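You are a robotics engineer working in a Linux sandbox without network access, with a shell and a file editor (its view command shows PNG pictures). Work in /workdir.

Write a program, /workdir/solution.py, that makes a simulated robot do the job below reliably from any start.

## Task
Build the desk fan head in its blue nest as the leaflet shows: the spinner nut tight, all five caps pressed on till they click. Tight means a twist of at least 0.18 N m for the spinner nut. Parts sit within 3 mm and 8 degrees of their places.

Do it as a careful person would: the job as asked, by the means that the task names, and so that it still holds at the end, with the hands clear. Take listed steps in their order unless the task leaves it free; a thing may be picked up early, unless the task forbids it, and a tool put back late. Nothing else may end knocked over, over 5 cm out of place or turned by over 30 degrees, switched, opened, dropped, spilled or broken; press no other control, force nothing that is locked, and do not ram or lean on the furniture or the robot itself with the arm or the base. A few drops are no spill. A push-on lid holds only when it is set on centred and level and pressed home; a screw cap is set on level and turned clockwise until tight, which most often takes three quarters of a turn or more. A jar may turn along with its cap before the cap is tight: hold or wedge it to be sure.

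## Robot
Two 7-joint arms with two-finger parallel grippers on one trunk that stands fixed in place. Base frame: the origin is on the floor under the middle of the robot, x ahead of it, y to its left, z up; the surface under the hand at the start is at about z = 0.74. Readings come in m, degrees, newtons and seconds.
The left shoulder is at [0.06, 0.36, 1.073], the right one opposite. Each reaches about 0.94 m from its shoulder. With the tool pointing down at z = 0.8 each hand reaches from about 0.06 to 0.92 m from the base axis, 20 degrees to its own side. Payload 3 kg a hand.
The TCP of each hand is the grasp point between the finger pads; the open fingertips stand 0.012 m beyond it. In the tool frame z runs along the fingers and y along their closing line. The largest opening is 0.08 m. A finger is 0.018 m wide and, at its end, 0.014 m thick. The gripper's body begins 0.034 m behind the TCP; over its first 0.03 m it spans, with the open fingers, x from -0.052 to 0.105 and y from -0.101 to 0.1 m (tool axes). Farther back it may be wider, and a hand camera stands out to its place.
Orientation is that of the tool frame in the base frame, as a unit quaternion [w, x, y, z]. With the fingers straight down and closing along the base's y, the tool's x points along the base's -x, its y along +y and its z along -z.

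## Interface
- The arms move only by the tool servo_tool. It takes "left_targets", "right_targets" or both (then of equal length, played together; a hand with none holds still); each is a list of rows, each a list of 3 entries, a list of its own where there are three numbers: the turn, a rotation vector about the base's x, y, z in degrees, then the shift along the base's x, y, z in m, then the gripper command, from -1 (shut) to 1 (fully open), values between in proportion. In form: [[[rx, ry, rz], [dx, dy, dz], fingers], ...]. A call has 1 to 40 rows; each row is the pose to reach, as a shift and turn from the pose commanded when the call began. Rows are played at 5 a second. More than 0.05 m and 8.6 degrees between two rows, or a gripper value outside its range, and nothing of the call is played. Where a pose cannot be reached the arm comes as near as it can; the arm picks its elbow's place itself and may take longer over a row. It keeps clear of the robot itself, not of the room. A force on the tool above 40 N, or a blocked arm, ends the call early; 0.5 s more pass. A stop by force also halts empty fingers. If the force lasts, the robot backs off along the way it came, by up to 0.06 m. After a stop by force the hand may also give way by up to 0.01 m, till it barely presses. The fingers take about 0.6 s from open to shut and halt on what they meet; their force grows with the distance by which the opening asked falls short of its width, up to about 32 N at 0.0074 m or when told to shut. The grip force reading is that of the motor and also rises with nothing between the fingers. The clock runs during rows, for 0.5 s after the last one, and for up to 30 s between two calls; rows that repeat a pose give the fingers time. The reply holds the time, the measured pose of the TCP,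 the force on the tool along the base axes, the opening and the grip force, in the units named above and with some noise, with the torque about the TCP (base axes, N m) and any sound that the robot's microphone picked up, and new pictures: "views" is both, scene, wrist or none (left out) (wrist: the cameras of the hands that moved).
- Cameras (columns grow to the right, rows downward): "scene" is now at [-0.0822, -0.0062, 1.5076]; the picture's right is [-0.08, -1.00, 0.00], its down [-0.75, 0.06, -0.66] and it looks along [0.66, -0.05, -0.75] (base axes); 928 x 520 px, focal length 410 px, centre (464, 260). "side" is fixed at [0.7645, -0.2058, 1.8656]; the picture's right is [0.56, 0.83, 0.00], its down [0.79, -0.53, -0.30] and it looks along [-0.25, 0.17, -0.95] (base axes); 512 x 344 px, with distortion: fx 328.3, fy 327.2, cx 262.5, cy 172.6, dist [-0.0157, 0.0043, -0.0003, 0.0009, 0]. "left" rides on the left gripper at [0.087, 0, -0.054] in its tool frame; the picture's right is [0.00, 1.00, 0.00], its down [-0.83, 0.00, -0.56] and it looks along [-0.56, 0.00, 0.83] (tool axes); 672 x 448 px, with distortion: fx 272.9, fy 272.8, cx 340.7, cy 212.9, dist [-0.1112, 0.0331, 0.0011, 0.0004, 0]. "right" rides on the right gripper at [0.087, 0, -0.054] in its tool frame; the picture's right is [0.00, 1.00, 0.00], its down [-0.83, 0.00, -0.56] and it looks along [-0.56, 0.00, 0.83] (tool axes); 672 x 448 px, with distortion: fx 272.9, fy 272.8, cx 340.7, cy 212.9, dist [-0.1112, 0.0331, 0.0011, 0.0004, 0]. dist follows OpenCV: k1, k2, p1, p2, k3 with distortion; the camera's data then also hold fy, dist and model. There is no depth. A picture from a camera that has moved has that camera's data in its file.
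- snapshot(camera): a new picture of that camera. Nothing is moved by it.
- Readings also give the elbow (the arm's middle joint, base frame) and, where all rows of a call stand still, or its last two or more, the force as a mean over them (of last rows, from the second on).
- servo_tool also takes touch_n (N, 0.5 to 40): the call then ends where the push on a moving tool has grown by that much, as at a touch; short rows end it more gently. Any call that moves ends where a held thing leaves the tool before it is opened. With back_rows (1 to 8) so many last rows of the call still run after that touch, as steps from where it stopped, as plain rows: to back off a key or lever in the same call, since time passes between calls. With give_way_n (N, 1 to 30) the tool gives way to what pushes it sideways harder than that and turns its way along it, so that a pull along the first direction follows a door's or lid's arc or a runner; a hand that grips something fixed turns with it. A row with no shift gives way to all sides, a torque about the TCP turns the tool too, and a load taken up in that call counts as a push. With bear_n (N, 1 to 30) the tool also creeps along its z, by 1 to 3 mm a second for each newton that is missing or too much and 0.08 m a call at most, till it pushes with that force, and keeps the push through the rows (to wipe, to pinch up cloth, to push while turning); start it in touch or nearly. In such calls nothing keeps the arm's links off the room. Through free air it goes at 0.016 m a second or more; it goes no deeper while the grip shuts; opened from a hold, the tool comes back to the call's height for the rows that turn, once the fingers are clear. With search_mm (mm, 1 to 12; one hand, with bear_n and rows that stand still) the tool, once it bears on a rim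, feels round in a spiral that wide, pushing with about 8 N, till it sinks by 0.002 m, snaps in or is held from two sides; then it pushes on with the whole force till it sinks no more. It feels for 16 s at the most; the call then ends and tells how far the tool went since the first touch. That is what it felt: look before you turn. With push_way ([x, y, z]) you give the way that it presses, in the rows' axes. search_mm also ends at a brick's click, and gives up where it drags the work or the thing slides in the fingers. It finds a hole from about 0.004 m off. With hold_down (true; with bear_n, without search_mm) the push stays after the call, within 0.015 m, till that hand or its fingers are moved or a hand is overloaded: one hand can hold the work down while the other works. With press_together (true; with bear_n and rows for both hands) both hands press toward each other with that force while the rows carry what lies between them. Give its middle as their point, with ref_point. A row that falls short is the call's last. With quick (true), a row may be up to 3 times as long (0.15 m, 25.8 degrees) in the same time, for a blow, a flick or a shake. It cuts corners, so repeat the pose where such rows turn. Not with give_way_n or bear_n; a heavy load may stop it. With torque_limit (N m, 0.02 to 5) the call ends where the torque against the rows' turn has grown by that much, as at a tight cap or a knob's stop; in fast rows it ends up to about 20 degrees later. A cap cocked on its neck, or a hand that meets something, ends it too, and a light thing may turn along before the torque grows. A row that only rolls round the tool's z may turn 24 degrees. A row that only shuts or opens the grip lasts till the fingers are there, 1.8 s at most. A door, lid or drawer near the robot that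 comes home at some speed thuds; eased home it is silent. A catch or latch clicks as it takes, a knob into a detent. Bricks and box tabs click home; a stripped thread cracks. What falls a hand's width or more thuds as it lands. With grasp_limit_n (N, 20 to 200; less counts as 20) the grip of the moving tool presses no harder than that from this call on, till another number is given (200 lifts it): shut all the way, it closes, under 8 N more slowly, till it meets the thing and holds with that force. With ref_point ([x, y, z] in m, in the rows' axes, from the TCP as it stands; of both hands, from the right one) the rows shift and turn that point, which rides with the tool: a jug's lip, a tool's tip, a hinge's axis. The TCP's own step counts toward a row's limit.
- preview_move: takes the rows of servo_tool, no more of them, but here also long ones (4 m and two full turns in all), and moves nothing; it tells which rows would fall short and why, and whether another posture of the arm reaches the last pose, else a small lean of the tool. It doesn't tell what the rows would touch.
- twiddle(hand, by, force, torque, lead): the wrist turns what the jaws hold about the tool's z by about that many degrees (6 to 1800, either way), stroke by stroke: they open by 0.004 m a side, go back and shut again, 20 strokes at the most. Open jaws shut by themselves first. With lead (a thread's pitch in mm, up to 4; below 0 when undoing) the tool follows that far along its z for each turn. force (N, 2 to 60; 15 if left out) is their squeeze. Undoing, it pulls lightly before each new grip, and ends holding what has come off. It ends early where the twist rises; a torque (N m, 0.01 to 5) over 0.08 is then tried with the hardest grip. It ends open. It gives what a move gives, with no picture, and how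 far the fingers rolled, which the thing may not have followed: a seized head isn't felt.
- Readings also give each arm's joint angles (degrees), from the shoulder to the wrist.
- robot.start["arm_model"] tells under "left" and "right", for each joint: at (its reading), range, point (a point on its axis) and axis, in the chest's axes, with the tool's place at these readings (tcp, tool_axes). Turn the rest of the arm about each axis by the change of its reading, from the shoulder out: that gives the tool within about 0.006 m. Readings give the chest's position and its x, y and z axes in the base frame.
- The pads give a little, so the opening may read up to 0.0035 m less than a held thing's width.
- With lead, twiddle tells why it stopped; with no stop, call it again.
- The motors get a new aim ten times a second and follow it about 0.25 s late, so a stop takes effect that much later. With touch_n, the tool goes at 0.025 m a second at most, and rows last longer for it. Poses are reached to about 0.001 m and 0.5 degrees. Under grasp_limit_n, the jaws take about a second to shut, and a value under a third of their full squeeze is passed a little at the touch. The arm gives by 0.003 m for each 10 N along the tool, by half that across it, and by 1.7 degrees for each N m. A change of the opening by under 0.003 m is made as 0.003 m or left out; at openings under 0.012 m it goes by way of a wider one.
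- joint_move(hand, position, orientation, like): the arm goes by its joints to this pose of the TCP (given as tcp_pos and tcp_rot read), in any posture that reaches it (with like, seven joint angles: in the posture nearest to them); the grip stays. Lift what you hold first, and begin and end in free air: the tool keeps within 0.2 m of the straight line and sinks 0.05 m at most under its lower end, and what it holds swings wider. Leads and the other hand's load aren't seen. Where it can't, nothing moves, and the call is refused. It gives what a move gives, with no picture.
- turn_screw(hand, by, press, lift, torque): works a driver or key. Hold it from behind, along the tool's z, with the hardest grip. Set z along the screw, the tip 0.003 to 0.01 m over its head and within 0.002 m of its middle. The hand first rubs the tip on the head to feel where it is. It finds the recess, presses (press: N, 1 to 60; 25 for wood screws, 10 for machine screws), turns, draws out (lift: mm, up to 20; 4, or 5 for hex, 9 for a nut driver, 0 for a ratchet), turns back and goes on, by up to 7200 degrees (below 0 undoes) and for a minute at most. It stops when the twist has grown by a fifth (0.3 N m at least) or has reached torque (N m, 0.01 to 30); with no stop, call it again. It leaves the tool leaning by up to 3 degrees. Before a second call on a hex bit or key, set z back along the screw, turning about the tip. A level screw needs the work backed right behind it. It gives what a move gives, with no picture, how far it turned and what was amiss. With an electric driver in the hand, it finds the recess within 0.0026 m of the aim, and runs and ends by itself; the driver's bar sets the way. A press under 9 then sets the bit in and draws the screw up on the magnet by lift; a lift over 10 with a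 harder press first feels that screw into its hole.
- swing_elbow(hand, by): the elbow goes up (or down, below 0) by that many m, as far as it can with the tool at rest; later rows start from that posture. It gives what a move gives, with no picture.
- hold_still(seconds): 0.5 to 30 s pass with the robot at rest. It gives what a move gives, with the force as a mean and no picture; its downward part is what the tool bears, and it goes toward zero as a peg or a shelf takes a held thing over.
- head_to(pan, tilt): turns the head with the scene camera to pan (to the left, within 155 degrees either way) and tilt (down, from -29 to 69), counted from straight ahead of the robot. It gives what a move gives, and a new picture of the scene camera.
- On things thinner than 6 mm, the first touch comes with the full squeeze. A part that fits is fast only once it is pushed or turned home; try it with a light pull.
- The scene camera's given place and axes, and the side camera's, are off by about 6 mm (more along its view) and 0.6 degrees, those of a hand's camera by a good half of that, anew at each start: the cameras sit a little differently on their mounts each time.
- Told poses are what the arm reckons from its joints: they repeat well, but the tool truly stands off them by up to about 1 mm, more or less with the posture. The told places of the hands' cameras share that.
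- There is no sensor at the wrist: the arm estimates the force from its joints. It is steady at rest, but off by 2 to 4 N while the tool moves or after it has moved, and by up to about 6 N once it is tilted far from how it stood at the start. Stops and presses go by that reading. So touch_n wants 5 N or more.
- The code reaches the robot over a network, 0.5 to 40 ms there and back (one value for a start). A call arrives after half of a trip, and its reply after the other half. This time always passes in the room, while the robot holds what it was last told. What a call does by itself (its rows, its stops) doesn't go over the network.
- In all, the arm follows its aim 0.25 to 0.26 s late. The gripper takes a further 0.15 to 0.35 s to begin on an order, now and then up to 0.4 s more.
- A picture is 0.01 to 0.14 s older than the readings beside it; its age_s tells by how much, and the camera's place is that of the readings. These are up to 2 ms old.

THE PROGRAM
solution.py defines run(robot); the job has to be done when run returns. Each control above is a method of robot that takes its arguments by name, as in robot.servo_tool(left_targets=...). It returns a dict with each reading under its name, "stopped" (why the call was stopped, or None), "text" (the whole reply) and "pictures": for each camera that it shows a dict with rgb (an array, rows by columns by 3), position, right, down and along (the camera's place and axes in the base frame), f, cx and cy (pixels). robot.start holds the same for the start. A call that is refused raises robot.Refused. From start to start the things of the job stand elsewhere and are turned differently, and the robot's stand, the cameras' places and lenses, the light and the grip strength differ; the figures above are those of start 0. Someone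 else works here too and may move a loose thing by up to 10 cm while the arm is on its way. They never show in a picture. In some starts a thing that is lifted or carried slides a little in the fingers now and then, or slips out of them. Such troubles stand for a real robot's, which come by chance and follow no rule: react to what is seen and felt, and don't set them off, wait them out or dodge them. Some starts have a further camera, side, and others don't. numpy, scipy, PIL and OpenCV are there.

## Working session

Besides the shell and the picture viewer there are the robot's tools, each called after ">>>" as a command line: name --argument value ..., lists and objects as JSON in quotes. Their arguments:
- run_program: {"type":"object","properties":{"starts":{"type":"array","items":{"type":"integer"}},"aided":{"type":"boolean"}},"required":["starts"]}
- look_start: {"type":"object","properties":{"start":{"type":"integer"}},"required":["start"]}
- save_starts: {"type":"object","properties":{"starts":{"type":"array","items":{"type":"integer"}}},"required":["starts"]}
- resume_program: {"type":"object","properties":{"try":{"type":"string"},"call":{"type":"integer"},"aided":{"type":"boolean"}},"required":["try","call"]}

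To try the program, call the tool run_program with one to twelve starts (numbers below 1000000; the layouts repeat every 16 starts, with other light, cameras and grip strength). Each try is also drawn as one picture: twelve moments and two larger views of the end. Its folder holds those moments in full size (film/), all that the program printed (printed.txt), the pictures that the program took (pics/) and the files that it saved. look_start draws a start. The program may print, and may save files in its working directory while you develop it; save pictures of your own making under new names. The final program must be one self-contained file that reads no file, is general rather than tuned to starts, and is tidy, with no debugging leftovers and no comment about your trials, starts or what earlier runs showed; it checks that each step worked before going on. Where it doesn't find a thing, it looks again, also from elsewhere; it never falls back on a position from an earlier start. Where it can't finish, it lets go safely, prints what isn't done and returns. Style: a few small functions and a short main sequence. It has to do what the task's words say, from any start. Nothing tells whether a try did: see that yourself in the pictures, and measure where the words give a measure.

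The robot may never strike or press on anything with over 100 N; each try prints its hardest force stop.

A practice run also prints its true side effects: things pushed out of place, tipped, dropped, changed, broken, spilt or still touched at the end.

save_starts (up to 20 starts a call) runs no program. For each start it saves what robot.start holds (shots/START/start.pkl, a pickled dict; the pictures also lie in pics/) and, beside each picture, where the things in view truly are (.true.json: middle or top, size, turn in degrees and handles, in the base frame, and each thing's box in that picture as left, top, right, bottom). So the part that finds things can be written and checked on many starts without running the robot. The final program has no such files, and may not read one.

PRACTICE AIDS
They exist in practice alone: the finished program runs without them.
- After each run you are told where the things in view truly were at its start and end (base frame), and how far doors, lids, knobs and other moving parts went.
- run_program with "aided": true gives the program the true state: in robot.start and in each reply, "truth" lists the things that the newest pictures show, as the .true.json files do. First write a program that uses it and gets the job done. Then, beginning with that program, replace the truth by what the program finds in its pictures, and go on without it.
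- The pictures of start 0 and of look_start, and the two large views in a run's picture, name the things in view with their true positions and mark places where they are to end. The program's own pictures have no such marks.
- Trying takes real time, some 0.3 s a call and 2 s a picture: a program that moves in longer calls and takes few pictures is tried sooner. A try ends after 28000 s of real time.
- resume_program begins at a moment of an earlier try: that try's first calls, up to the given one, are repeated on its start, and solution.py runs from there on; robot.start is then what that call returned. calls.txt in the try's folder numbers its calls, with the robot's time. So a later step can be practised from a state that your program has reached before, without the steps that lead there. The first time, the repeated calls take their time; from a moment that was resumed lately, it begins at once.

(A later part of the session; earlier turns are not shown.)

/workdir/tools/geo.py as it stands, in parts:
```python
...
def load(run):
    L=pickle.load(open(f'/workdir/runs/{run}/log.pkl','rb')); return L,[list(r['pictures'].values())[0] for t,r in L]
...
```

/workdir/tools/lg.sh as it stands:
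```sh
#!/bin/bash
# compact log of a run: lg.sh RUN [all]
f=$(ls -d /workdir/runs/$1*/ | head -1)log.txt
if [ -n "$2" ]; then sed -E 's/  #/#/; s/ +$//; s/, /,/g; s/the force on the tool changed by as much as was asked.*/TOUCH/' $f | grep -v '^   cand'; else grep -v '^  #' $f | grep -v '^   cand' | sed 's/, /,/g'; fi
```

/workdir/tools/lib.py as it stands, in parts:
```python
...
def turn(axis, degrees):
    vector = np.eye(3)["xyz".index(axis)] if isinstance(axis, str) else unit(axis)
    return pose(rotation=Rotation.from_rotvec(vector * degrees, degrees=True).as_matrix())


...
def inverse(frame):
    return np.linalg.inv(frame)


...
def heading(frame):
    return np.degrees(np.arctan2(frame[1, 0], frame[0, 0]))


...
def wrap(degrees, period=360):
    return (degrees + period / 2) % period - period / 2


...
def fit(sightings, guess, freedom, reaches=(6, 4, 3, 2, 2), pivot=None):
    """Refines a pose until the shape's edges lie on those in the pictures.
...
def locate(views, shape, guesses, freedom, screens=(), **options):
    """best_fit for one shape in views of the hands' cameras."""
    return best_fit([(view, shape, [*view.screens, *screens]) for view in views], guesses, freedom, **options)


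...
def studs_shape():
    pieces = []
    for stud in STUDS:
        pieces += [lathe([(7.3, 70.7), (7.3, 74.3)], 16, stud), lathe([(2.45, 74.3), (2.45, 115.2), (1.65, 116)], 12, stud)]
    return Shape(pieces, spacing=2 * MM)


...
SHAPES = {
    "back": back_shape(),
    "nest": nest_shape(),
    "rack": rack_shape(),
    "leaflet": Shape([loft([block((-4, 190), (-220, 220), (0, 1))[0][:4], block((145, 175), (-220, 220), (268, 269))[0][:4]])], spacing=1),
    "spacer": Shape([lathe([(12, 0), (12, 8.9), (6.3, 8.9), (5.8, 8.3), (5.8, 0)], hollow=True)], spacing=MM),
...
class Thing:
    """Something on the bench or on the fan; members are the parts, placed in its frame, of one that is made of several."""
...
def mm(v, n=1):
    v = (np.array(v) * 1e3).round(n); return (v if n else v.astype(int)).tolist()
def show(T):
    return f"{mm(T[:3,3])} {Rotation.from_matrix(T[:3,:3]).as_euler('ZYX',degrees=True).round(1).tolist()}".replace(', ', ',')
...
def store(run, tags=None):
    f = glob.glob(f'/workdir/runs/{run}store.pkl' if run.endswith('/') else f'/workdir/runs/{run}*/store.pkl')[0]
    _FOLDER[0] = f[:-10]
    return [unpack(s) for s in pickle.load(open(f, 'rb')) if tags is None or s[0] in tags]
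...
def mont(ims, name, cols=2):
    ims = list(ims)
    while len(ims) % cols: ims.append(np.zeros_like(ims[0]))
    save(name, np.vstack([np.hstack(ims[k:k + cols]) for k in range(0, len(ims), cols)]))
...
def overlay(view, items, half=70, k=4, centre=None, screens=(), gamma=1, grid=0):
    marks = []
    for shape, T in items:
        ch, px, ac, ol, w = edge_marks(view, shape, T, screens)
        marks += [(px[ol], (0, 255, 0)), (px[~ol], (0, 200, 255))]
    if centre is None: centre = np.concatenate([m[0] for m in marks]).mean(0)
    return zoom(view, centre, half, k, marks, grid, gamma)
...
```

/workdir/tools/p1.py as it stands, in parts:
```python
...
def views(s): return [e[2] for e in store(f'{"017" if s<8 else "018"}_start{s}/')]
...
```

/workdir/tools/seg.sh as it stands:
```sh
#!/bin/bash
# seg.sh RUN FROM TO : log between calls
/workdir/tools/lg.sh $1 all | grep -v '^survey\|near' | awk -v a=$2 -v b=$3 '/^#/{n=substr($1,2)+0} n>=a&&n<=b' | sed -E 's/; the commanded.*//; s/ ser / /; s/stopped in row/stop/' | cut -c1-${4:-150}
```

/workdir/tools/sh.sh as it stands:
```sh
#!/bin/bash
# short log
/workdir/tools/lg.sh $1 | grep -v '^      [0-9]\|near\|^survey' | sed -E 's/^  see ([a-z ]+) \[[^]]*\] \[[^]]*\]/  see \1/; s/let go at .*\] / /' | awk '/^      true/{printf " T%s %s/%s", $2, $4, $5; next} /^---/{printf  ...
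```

View /workdir/tmp/a.png

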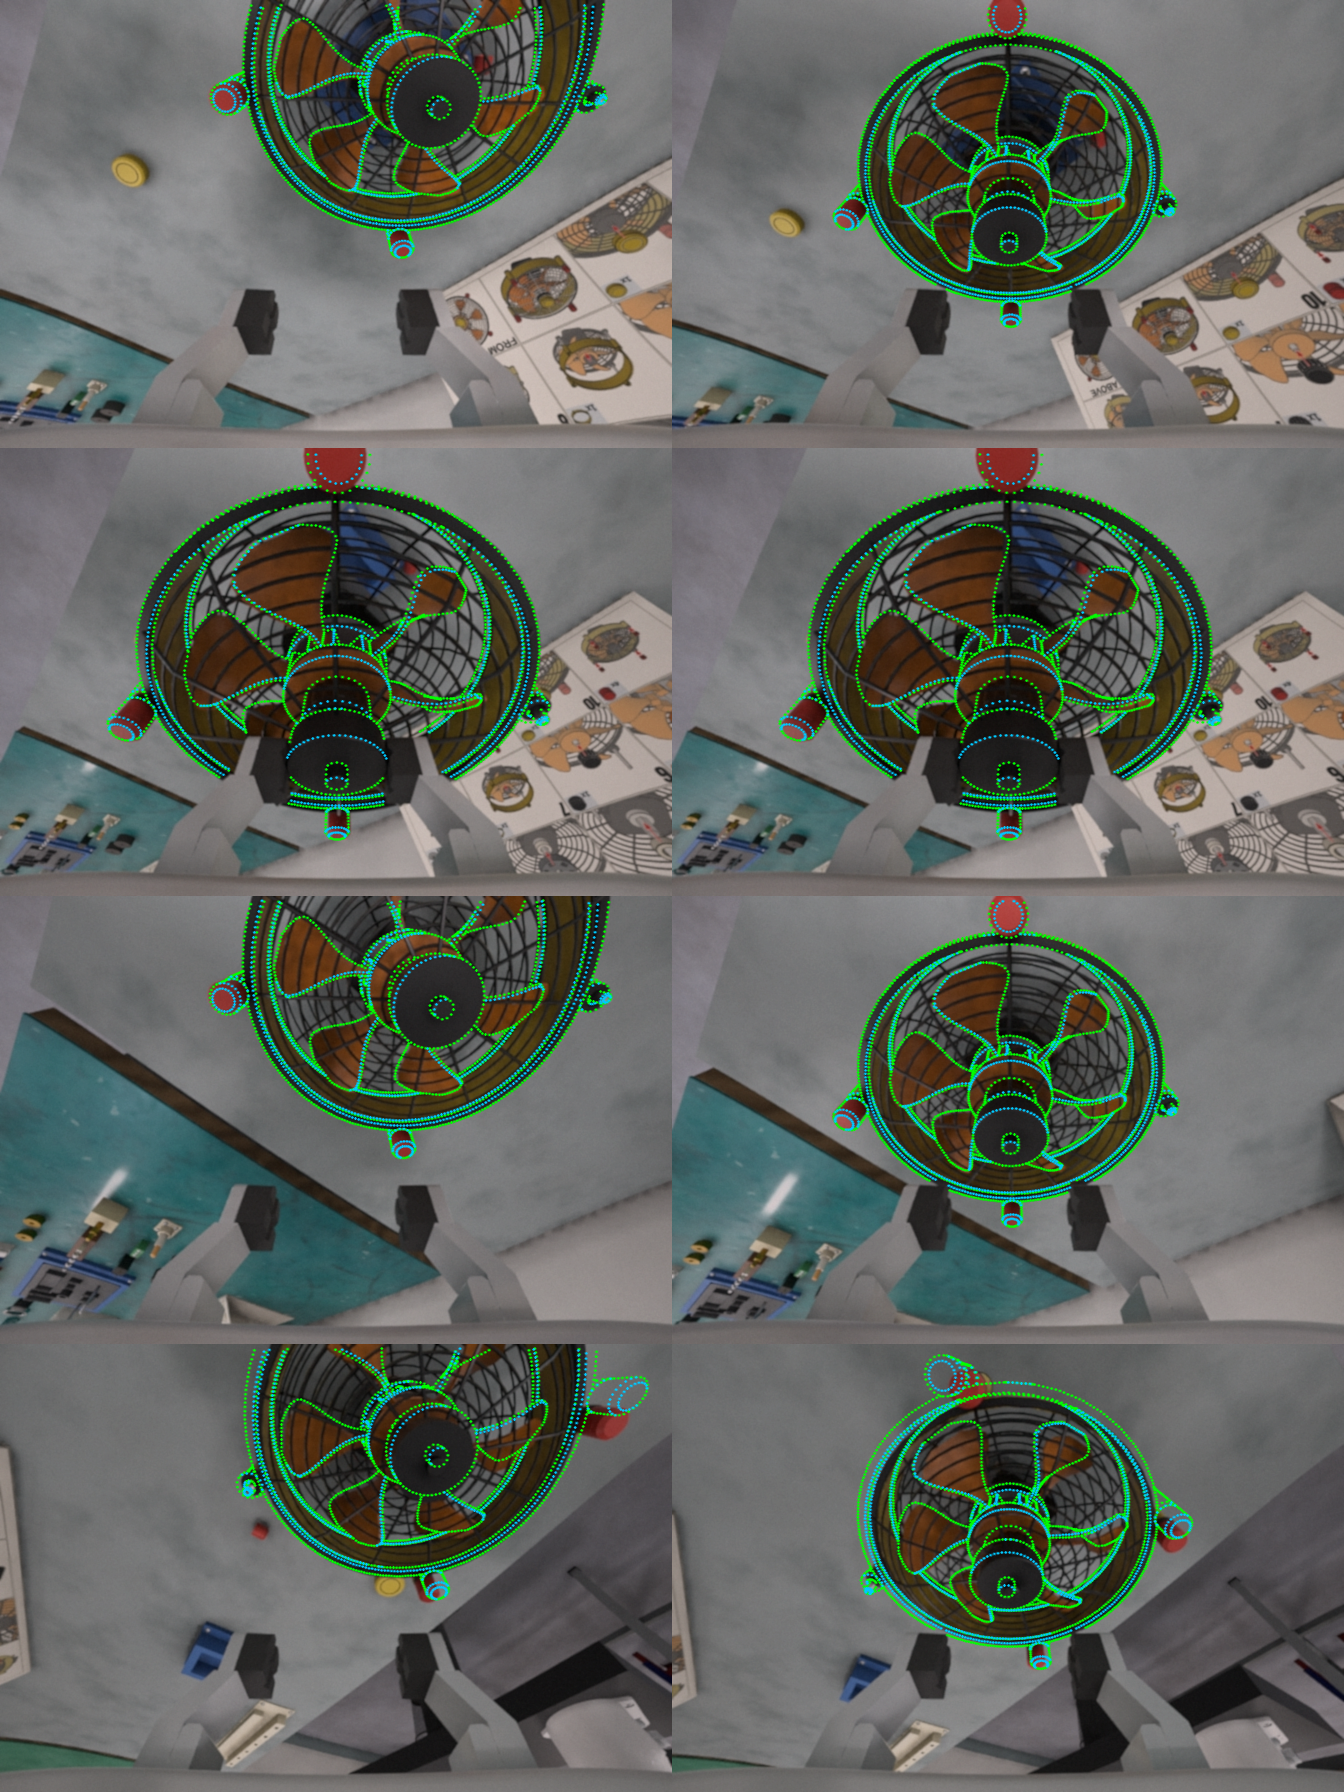

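```bash
cd /workdir/tools && cat > v1.py <<'E'
from lib import *
A=store('063_start94',['base'])
S=[s for s in A if s[1]=='back' and s[2][0].call>901]
ims=[]
for s in A:
    if s[1]=='back': print([v.call for v in s[2]],show(s[3]))
for s in S[:2]:
    for v in s[2]: ims.append(overlay(v,[(SHAPES['back'],s[3])],(336,224),1,(336,224),v.screens))
mont([ims[k] for k in (0,3,1,4,2,5)],'a.png')
E
python3 v1.py
```

```text
[112, 115, 117] [755.0,-70.7,739.1] [-0.2,0.0,0.0]
[149, 152, 154] [756.0,-71.0,739.4] [-0.1,0.0,0.0]
[847, 850, 852] [756.2,-71.4,739.4] [-0.1,0.0,0.0]
[886, 889, 891] [756.0,-71.7,739.5] [-0.1,0.0,0.0]
[928, 931, 933] [755.7,-70.0,740.3] [0.8,0.0,0.0]
[1011, 1014, 1016] [755.5,-70.0,740.6] [1.4,-0.0,0.0]
[1165, 1168, 1170] [755.8,-70.4,740.6] [-0.1,-0.0,0.0]
[1205, 1208, 1210] [755.0,-72.2,740.1] [0.0,-0.0,0.0]
```

View /workdir/tmp/a.png

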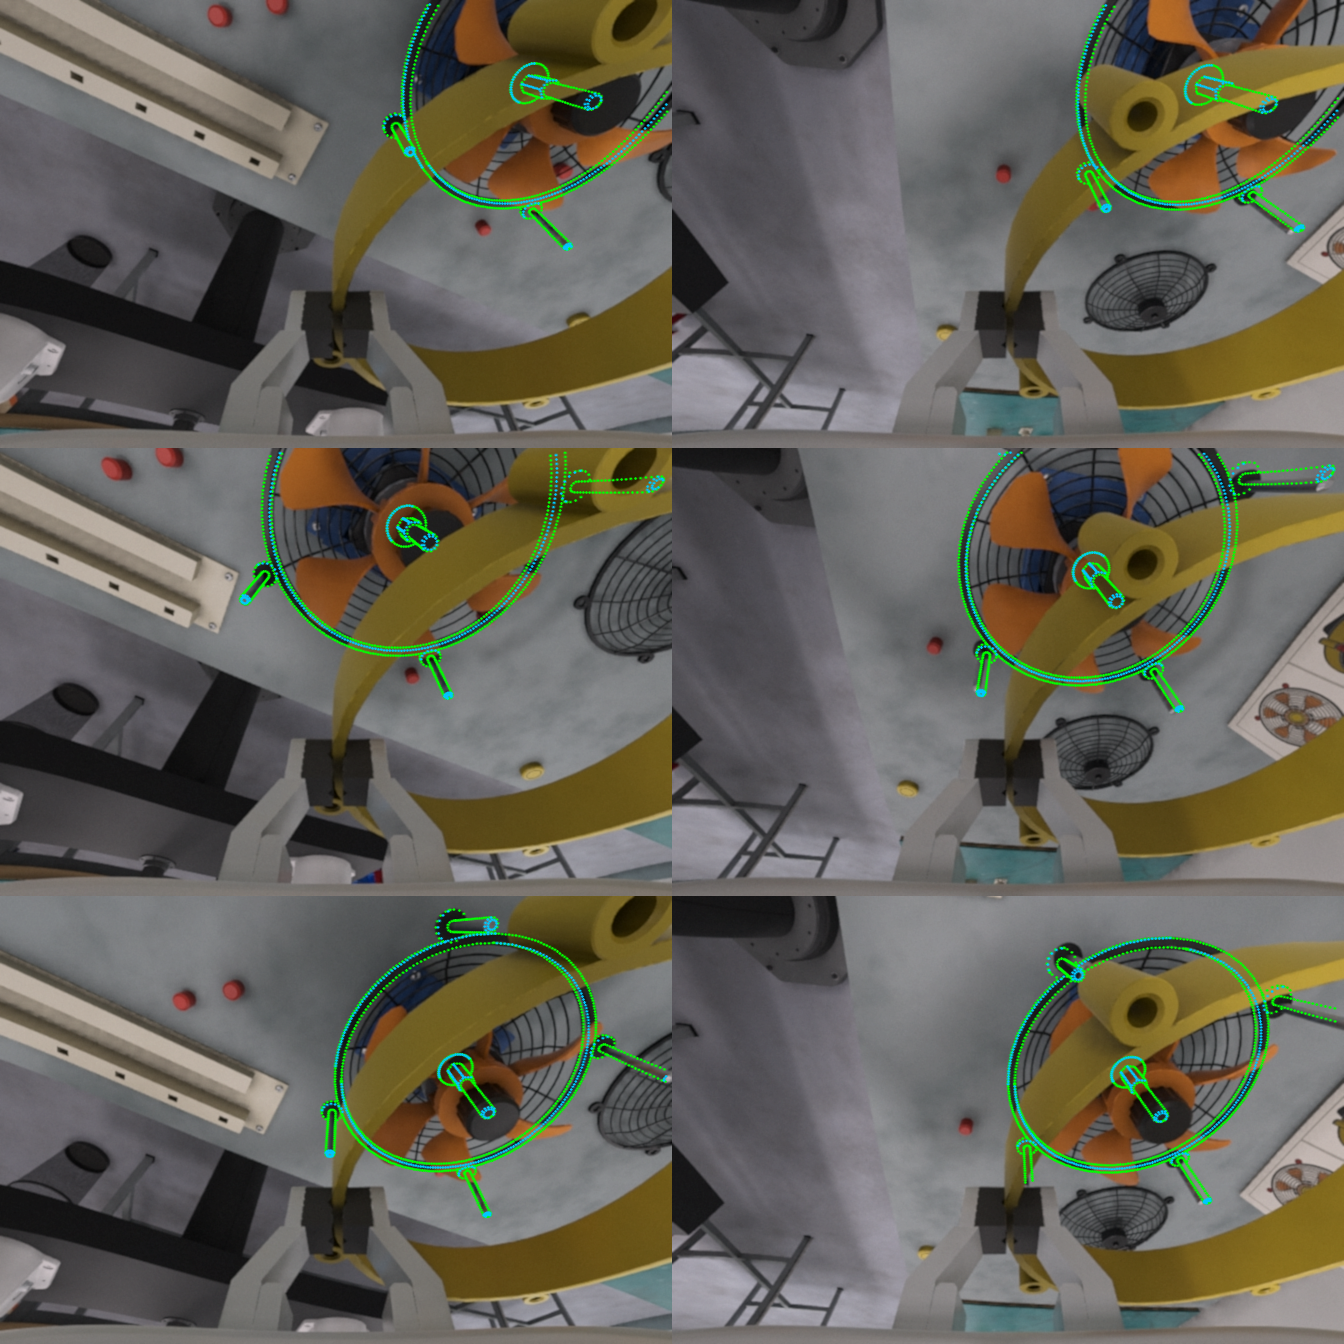

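```bash
cd /workdir/tools && cat > v2.py <<'E'
from lib import *
import os,sys
STUD=studs_shape()
for run in sorted(r for r in os.listdir('../runs') if r[:3] in sys.argv[1:]):
    A=store(run+'/',['base','load','seated','state'])
    for i,s in enumerate(A):
        if s[0]=='base' and s[1]=='back' and A[i-1][1] in('ring',):
            ld=A[i-1]; views=s[2]; load=Thing(ld[1],inverse(views[-1].tool)@ld[3])
            st=[e for e in A[:i] if e[0]=='state'][-1]; fan=[Thing(*t) for t in st[3]]
            others=[(t.shape,t.frame) for t in fan[1:]]
            sg=[(v,STUD,v.screens+others+[(load.bulk,v.tool@load.frame)]*(ld[1]!='guard')) for v in views]
            fits=[fit(sg,s[3]@turn('z',y),(0.7,0.7,0.3,0,0,2),reaches=(3,2,2)) for y in (0,-1,1,-2,2)]
            f,a=max(fits,key=lambda e:e[1])
            nx=A[i+1] if i+1<len(A) else ['']
            print(run,ld[1],'prev %.1f'%heading(fan[0].frame),'fit %.1f'%heading(s[3]),'new %.1f %.2f (%.2f)'%(heading(f),a,fits[0][1]),mm((f-s[3])[:3,3]),'seated %.1f'%wrap(heading(nx[3]),90) if nx[0]=='seated' else 'FAIL')
E
python3 v2.py 060 063; cd ..; for r in $(ls runs | grep -E '^(060|063)_'); do echo $r $(tools/sh.sh $r | grep -A6 -E 'TAKE (ring|guard)' | grep -oE '(sink|searched) [-0-9.]+'); done
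```

```text
060_start76 ring prev -0.1 fit -0.4 new -0.5 0.80 (0.80) [0.0, 0.1, 0.1] seated -0.4
060_start77 ring prev 0.4 fit 1.1 new 1.2 0.78 (0.78) [-0.1, -0.2, 0.1] seated 1.0
060_start78 ring prev -0.1 fit 1.2 new 1.2 0.69 (0.69) [0.3, 0.0, 0.1] seated 1.0
060_start79 ring prev 0.8 fit -0.4 new -0.4 0.73 (0.73) [-0.0, -0.1, -0.0] seated -0.4
060_start80 ring prev 0.1 fit 1.2 new 1.2 0.80 (0.80) [0.1, -0.1, 0.0] seated 0.7
060_start81 ring prev 0.9 fit 1.2 new 1.3 0.65 (0.65) [0.1, 0.3, 0.2] seated 0.8
060_start82 ring prev 0.0 fit 1.0 new 1.0 0.77 (0.76) [-0.1, 0.1, -0.0] seated 1.0
060_start83 ring prev -0.1 fit 0.1 new 0.1 0.70 (0.69) [-0.1, 0.1, 0.2] seated 0.4
060_start85 ring prev 0.3 fit -0.7 new -0.7 0.70 (0.70) [0.1, -0.1, -0.2] seated -0.8
060_start86 ring prev -0.0 fit 1.5 new 1.5 0.76 (0.75) [0.2, 0.1, 0.2] seated 1.1
060_start87 ring prev -0.0 fit 1.1 new 1.1 0.75 (0.75) [0.2, 0.0, 0.1] seated 0.7
063_start88 ring prev 0.1 fit 1.0 new 1.0 0.81 (0.81) [-0.0, -0.0, -0.1] seated 0.7
063_start89 ring prev 0.1 fit 1.1 new 1.1 0.81 (0.81) [0.1, -0.0, 0.1] seated 1.1
063_start90 ring prev 0.0 fit 1.2 new 1.2 0.79 (0.78) [-0.1, -0.2, 0.0] seated 1.1
063_start91 ring prev 0.2 fit 0.2 new 0.2 0.63 (0.61) [0.0, -0.1, 0.1] seated 0.4
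063_start92 ring prev -0.0 fit 1.0 new 1.1 0.81 (0.81) [0.0, -0.1, -0.1] seated 0.9
063_start93 ring prev 0.3 fit 0.9 new 0.9 0.74 (0.74) [-0.1, -0.1, 0.0] seated 0.7
063_start94 ring prev -0.1 fit 0.8 new 1.0 0.73 (0.73) [-0.1, 0.2, 0.1] FAIL
063_start94 ring prev 0.8 fit 1.4 new -1.2 0.74 (0.26) [-0.1, -0.0, 0.0] FAIL
063_start94 ring prev 1.4 fit -0.1 new -0.2 0.73 (0.72) [-0.0, 0.0, 0.0] seated -0.1
063_start95 ring prev 0.3 fit 1.0 new 1.1 0.83 (0.83) [-0.0, -0.2, -0.0] seated 1.0
063_start96 ring prev 0.2 fit 0.1 new -0.0 0.75 (0.75) [0.3, -0.1, 0.2] seated 0.0
063_start97 ring prev -0.2 fit 0.8 new 0.9 0.78 (0.76) [0.0, -0.1, 0.0] seated 0.7
063_start98 ring prev -0.0 fit 1.3 new 1.3 0.70 (0.69) [0.1, 0.0, 0.1] seated 1.3
063_start99 ring prev -0.1 fit 0.8 new 1.0 0.66 (0.65) [0.1, 0.0, 0.5] seated 0.7
060_start76 sink -1.4 sink -0.6
060_start77 sink -1.2 sink 0.8
060_start78 sink -1.2 sink 1.3
060_start79 sink -1.5 sink 1.0
060_start80 sink -1.5 sink 0.2
060_start81 sink -1.3 sink 1.2
060_start82 sink -1.0 sink 0.2
060_start83 sink -1.6 sink 0.0
060_start84
060_start85 sink -1.1 sink 0.4
060_start86 sink -1.4 sink 0.2
060_start87 sink -1.3 sink 0.0
063_start88 sink -1.9 sink 9.8 searched -0.2
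063_start89 sink -1.3 sink 1.8
063_start90 sink -1.0 sink 10.7 searched 0.3
063_start91 sink -1.8 sink -0.4
063_start92 sink -1.5 sink 1.2
063_start93 sink -1.7 sink 0.4
063_start94 sink 33.8 sink 33.4 searched 31.5 sink -1.5 sink -0.6
063_start95 sink -0.9 sink 1.4
063_start96 sink -1.5 sink 0.0
063_start97 sink -1.5 sink 1.0
063_start98 sink -1.5 sink -0.0
063_start99 sink -1.7 sink 2.0
```

```bash
cd /workdir && tools/seg.sh 063_start94 932 945 300; echo; tools/seg.sh 063_start89 1056 1072 300; grep -n "gone past" -B8 runs/063_start96/log.txt | sed -E 's/; the commanded.*//' | cut -c1-300
```

```text
#932 l t1756 p[715.2,-0.0,916.9] F[-0.5,-0.3,-1.2] w3.6
  load ring [1.1,-1.1,-1.6] [0.3,-0.4,0.2] 0.75 w 3.6 tcp [71.0,41.7,33.4] [-60.5,-0.2,179.8]
      true [-0.1,-0.0,-1.0] tilt 1 1
  base back [-0.3,1.7,0.8] [1.0,-0.0,-0.0] 0.77 3 0.0
#934 l t1757 p[712.4,0.3,917.2] F[-1.7,0.7,-1.2] w3.6
#935 l t1761 p[713.3,0.8,889.9] F[-1.6,-0.1,0.3] w3.6 {'touch_n': 6} stop 17 (left hand): TOUCH
#936 l t1762 p[712.3,0.0,889.8] F[-1.2,0.9,3.5] w3.6
#937 l t1762 p[712.1,0.0,889.8] F[-1.0,0.5,1.7] w3.6
  sink 33.8 [-0.8,-0.4]
#938 l t1776 p[707.9,-3.5,855.0] F[-0.2,-2.9,0.2] w3.6 {'bear_n': 8,'search_mm': 3.5,'push_way': [0,0,-1]} the left tool went since the first touch: [-0.0042,-0.0034,-0.0347] | stop 2 (left hand): it sank and bears again,or is held from two sides
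FAILED the ring has gone past its seat
PUT ring [805.2,327.1,772.8] [-0.5,-0.2,179.8]
#939 l t1777 p[708.2,-3.7,869.3] F[-0.5,-0.7,-1.2] w3.6
#940 l t1779 p[707.9,-3.2,989.4] F[0.0,-1.3,-2.1] w3.6
#941 joi l t1781 p[749.8,327.2,990.0] F[-1.7,-1.6,-1.0] w3.6
#942 l t1783 p[750.2,326.7,930.6] F[-0.6,-0.9,0.1] w3.6
#943 l t1787 p[750.2,327.4,838.2] F[-0.6,-1.0,-0.4] w3.6 {'touch_n': 10}
#944 l t1789 p[804.7,327.2,838.2] F[-0.3,-1.0,-0.9] w3.6
#945 l t1790 p[805.7,327.2,823.1] F[-1.2,0.3,-1.2] w3.6 {'touch_n': 10}

#1056 r t1917 p[593.0,-86.2,929.5] F[-1.3,0.3,-1.3] w12.7
#1057 r t1920 p[593.0,-86.0,884.2] F[-2.3,-1.4,-1.6] w12.7 {'touch_n': 10}
#1058 r t1922 p[663.7,-70.8,893.7] F[-1.7,-1.1,-0.7] w12.7
#1060 r t1923 p[593.0,-85.6,884.0] F[-2.4,-0.5,-1.4] w12.7
#1061 r t1925 p[605.2,-14.8,894.3] F[-1.6,-0.6,-0.9] w12.7
#1063 r t1926 p[593.0,-86.0,883.9] F[-2.0,0.7,-1.9] w12.7
  load stud cap [-0.1,-0.0,0.3] [0.0,0.6,-0.0] 0.84 w 12.7 tcp [-0.8,-0.0,15.7] [-179.9,-8.1,179.9]
      true [-1.1,-0.3,0.5] tilt 1 1
  base guard [-0.1,0.8,0.4] [-0.4,-0.0,-0.0] 0.78 3 0.4
#1065 r t1927 p[593.0,-85.1,884.5] F[-1.9,0.7,-2.3] w12.7
#1066 r t1930 p[592.5,-84.6,869.4] F[-2.7,0.3,-0.8] w12.7 {'touch_n': 6} stop 11 (right hand): TOUCH
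#1067 r t1931 p[592.5,-84.5,869.3] F[-3.4,0.1,1.2] w12.7
#1068 r t1932 p[592.4,-84.5,869.2] F[-2.7,0.3,-0.5] w12.7
  sink 3.7 [-0.2,0.4]
#1069 r t1949 p[587.2,-88.6,860.9] F[3.4,8.0,3.8] w12.7 {'bear_n': 8,'search_mm': 3.5,'push_way': [0,0,-1]} the right tool went since the first touch: [-0.0053,-0.0044,-0.0036]
FAILED the stud cap has gone past its seat
#1070 l t1950 p[299.8,599.9,1049.8] F[0.4,0.1,1.4] w9.1
#1071 l t1952 p[299.6,600.3,1049.5] F[0.4,0.0,1.5] w80.0
PUT stud cap [600.5,-274.3,755.7] [-179.9,-8.1,179.9]
#1072 r t1954 p[584.6,-92.2,872.3] F[-1.8,-0.5,-1.3] w12.7
278-      true [4.4, -0.6, -1.3] tilt 1 1
279-  base hub [0.0,1.1,0.3] [-0.1,-0.0,0.0] 0.74 3 0.4
280-  #235 ser r t380 p[585.7, -82.8, 903.6] F[0.0, -0.3, -1.2] w10.7  
281-  #236 ser r t386 p[585.6, -82.5, 855.6] F[-0.9, -1.1, 0.2] w10.7 {'touch_n': 6} stopped in row 27 (right hand): the force on the tool changed by as much as was asked
282-  #237 ser r t387 p[585.7, -82.7, 855.4] F[-1.4, -2.5, 3.4] w10.7  
283-  #238 ser r t387 p[585.8, -82.6, 855.6] F[-0.2, -1.5, 0.2] w10.7  
284-  sink 10.9 [0.4, -0.1]
285-  #239 ser r t402 p[585.1, -91.3, 842.1] F[0.1, -1.4, 1.0] w10.7 {'bear_n': 8, 'search_mm': 3.5, 'push_way': [0, 0, -1]} the right tool went since the first touch: [-0.0007, -0.0088, -0.0132] | stopped in row 2 (right hand): it sank and bears again, or is held from two sides
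286:FAILED the blade has gone past its seat
```

```bash
cd /workdir/tools && cat > v1.py <<'E'
from lib import *
A=store('063_start89',['base'])
S=[s for s in A if s[1]=='guard']
ims=[]
for s in S:
    f,a=locate(s[2],SHAPES['guard'],[s[3]],(3,3,2,2,2,2))
    print([v.call for v in s[2]],show(s[3]),show(f),round(a,2))
for s in S[3:5]:
    for v in s[2]: ims.append(overlay(v,[(SHAPES['guard'],s[3])],(336,224),1,(336,224),v.screens))
mont([ims[k] for k in (0,1,2,5)],'a.png')
E
python3 v1.py; cd ..; tools/sh.sh 063_start96 | grep -B12 -A3 'gone past' | cut -c1-200
```

```text
[961, 964, 966] [655.5,-19.6,843.3] [1.2,-0.0,0.0] [655.4,-19.6,843.7] [1.2,-0.2,-0.1] 0.76
[1010, 1013, 1015] [656.0,-20.5,843.2] [1.2,-0.0,0.0] [655.9,-20.6,843.4] [1.3,-0.0,0.2] 0.63
[1059, 1062, 1064] [655.9,-19.7,843.6] [0.8,-0.0,0.0] [655.9,-19.8,843.9] [0.7,-0.4,0.1] 0.75
[1138, 1141, 1143] [656.3,-19.7,843.2] [1.0,-0.0,0.0] [656.3,-19.6,843.7] [1.6,-0.2,0.2] 0.39
[1257, 1260, 1262] [655.0,-19.5,843.1] [0.7,-0.0,0.0] [654.6,-19.1,843.5] [-0.2,-0.2,-0.5] 0.44
[1389, 1392, 1394] [655.9,-20.3,844.1] [0.8,-0.0,0.0] [656.1,-20.6,844.1] [0.5,0.0,-0.1] 0.37
[1462, 1465, 1467] [654.5,-19.3,842.9] [0.5,-0.0,0.0] [654.2,-19.2,843.2] [-0.2,-0.0,-0.3] 0.37
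[1535, 1538, 1540] [656.1,-19.6,843.5] [0.9,-0.0,0.0] [656.0,-19.3,843.6] [0.7,-0.1,0.2] 0.4
[1631, 1634, 1636] [656.4,-19.8,843.7] [0.3,-0.0,0.0] [656.2,-19.7,843.6] [0.0,-0.3,-0.0] 0.72
[1681, 1684, 1686] [655.6,-20.5,843.9] [0.2,-0.0,0.0] [655.7,-20.5,844.1] [-0.1,-0.3,0.2] 0.66
 seated blade [0.4,0.5,0.1] [-0.1,1.9,-0.6] 0.82 T[-0.6,0.9,0.9] 2/2
#162 |TAKE blade right 1.0 root hub lean -2.2
 see blade 0.73 0.89 3 [448.1,214.3,761.7] [-0.0,1.9,-2.5] T[-1.4,0.4,0.5] 3/3 | shut 11.5 [9.2,13.7]
 load blade [0.2,0.1,0.3] [-0.2,-0.1,0.3] 0.65 w 11.5 tcp [8.6,0.0,17.0] [-179.9,-0.2,-179.9] T[-1.2,0.9,0.1] 2/3
 load blade [-0.0,0.0,-0.2] [-0.0,-0.2,0.2] 0.62 w 11.5 tcp [8.6,0.0,17.1] [-179.8,-0.4,-179.7] T[-0.6,0.6,0.5] 1/0
 base hub [0.6,-1.2,0.6] [0.1,0.0,0.0] 0.88 3 0.2 | sink -0.9 [0.0,0.0]
 seated blade [0.3,0.0,-0.2] [0.2,2.2,0.2] 0.79 T[-0.2,0.0,0.7] 2/2
#201 |TAKE blade right 1.0 root hub lean -2.4
 see blade 0.77 0.88 3 [448.1,164.5,761.9] [-0.0,1.8,-2.3] T[-1.4,0.2,0.2] 3/3 | shut 11.5 [9.2,13.7]
 load blade [-8.1,-0.2,-1.7] [0.8,33.0,0.3] 0.44 w 10.7 tcp [3.7,0.1,25.7] [179.6,32.8,179.9] T[4.2,0.7,-1.0] 35/35
 load blade [0.1,0.1,0.2] [0.5,0.9,0.3] 0.52 w 10.7 tcp [3.2,0.1,25.6] [179.3,33.7,-179.7] T[4.4,-0.6,-1.3] 1/1
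 base hub [0.0,1.1,0.3] [-0.1,-0.0,0.0] 0.74 3 0.4 | sink 10.9 [0.4,-0.1]
FAILED the blade has gone past its seat |PUT lean 5.9 | short -0.1 T[0.5,-0.1,-0.3] 47/47
 lies [669.9,-473.8,750.2] [47.6,17.4,-44.4] 0.86 1.0
#283 |TAKE blade right 1.5 root hub lean -2.0
 see blade 0.73 0.86 3 [447.7,114.5,762.3] [0.0,2.3,-2.6] T[-1.0,0.2,-0.0] 3/3 | shut 11.5 [9.2,13.7]
```

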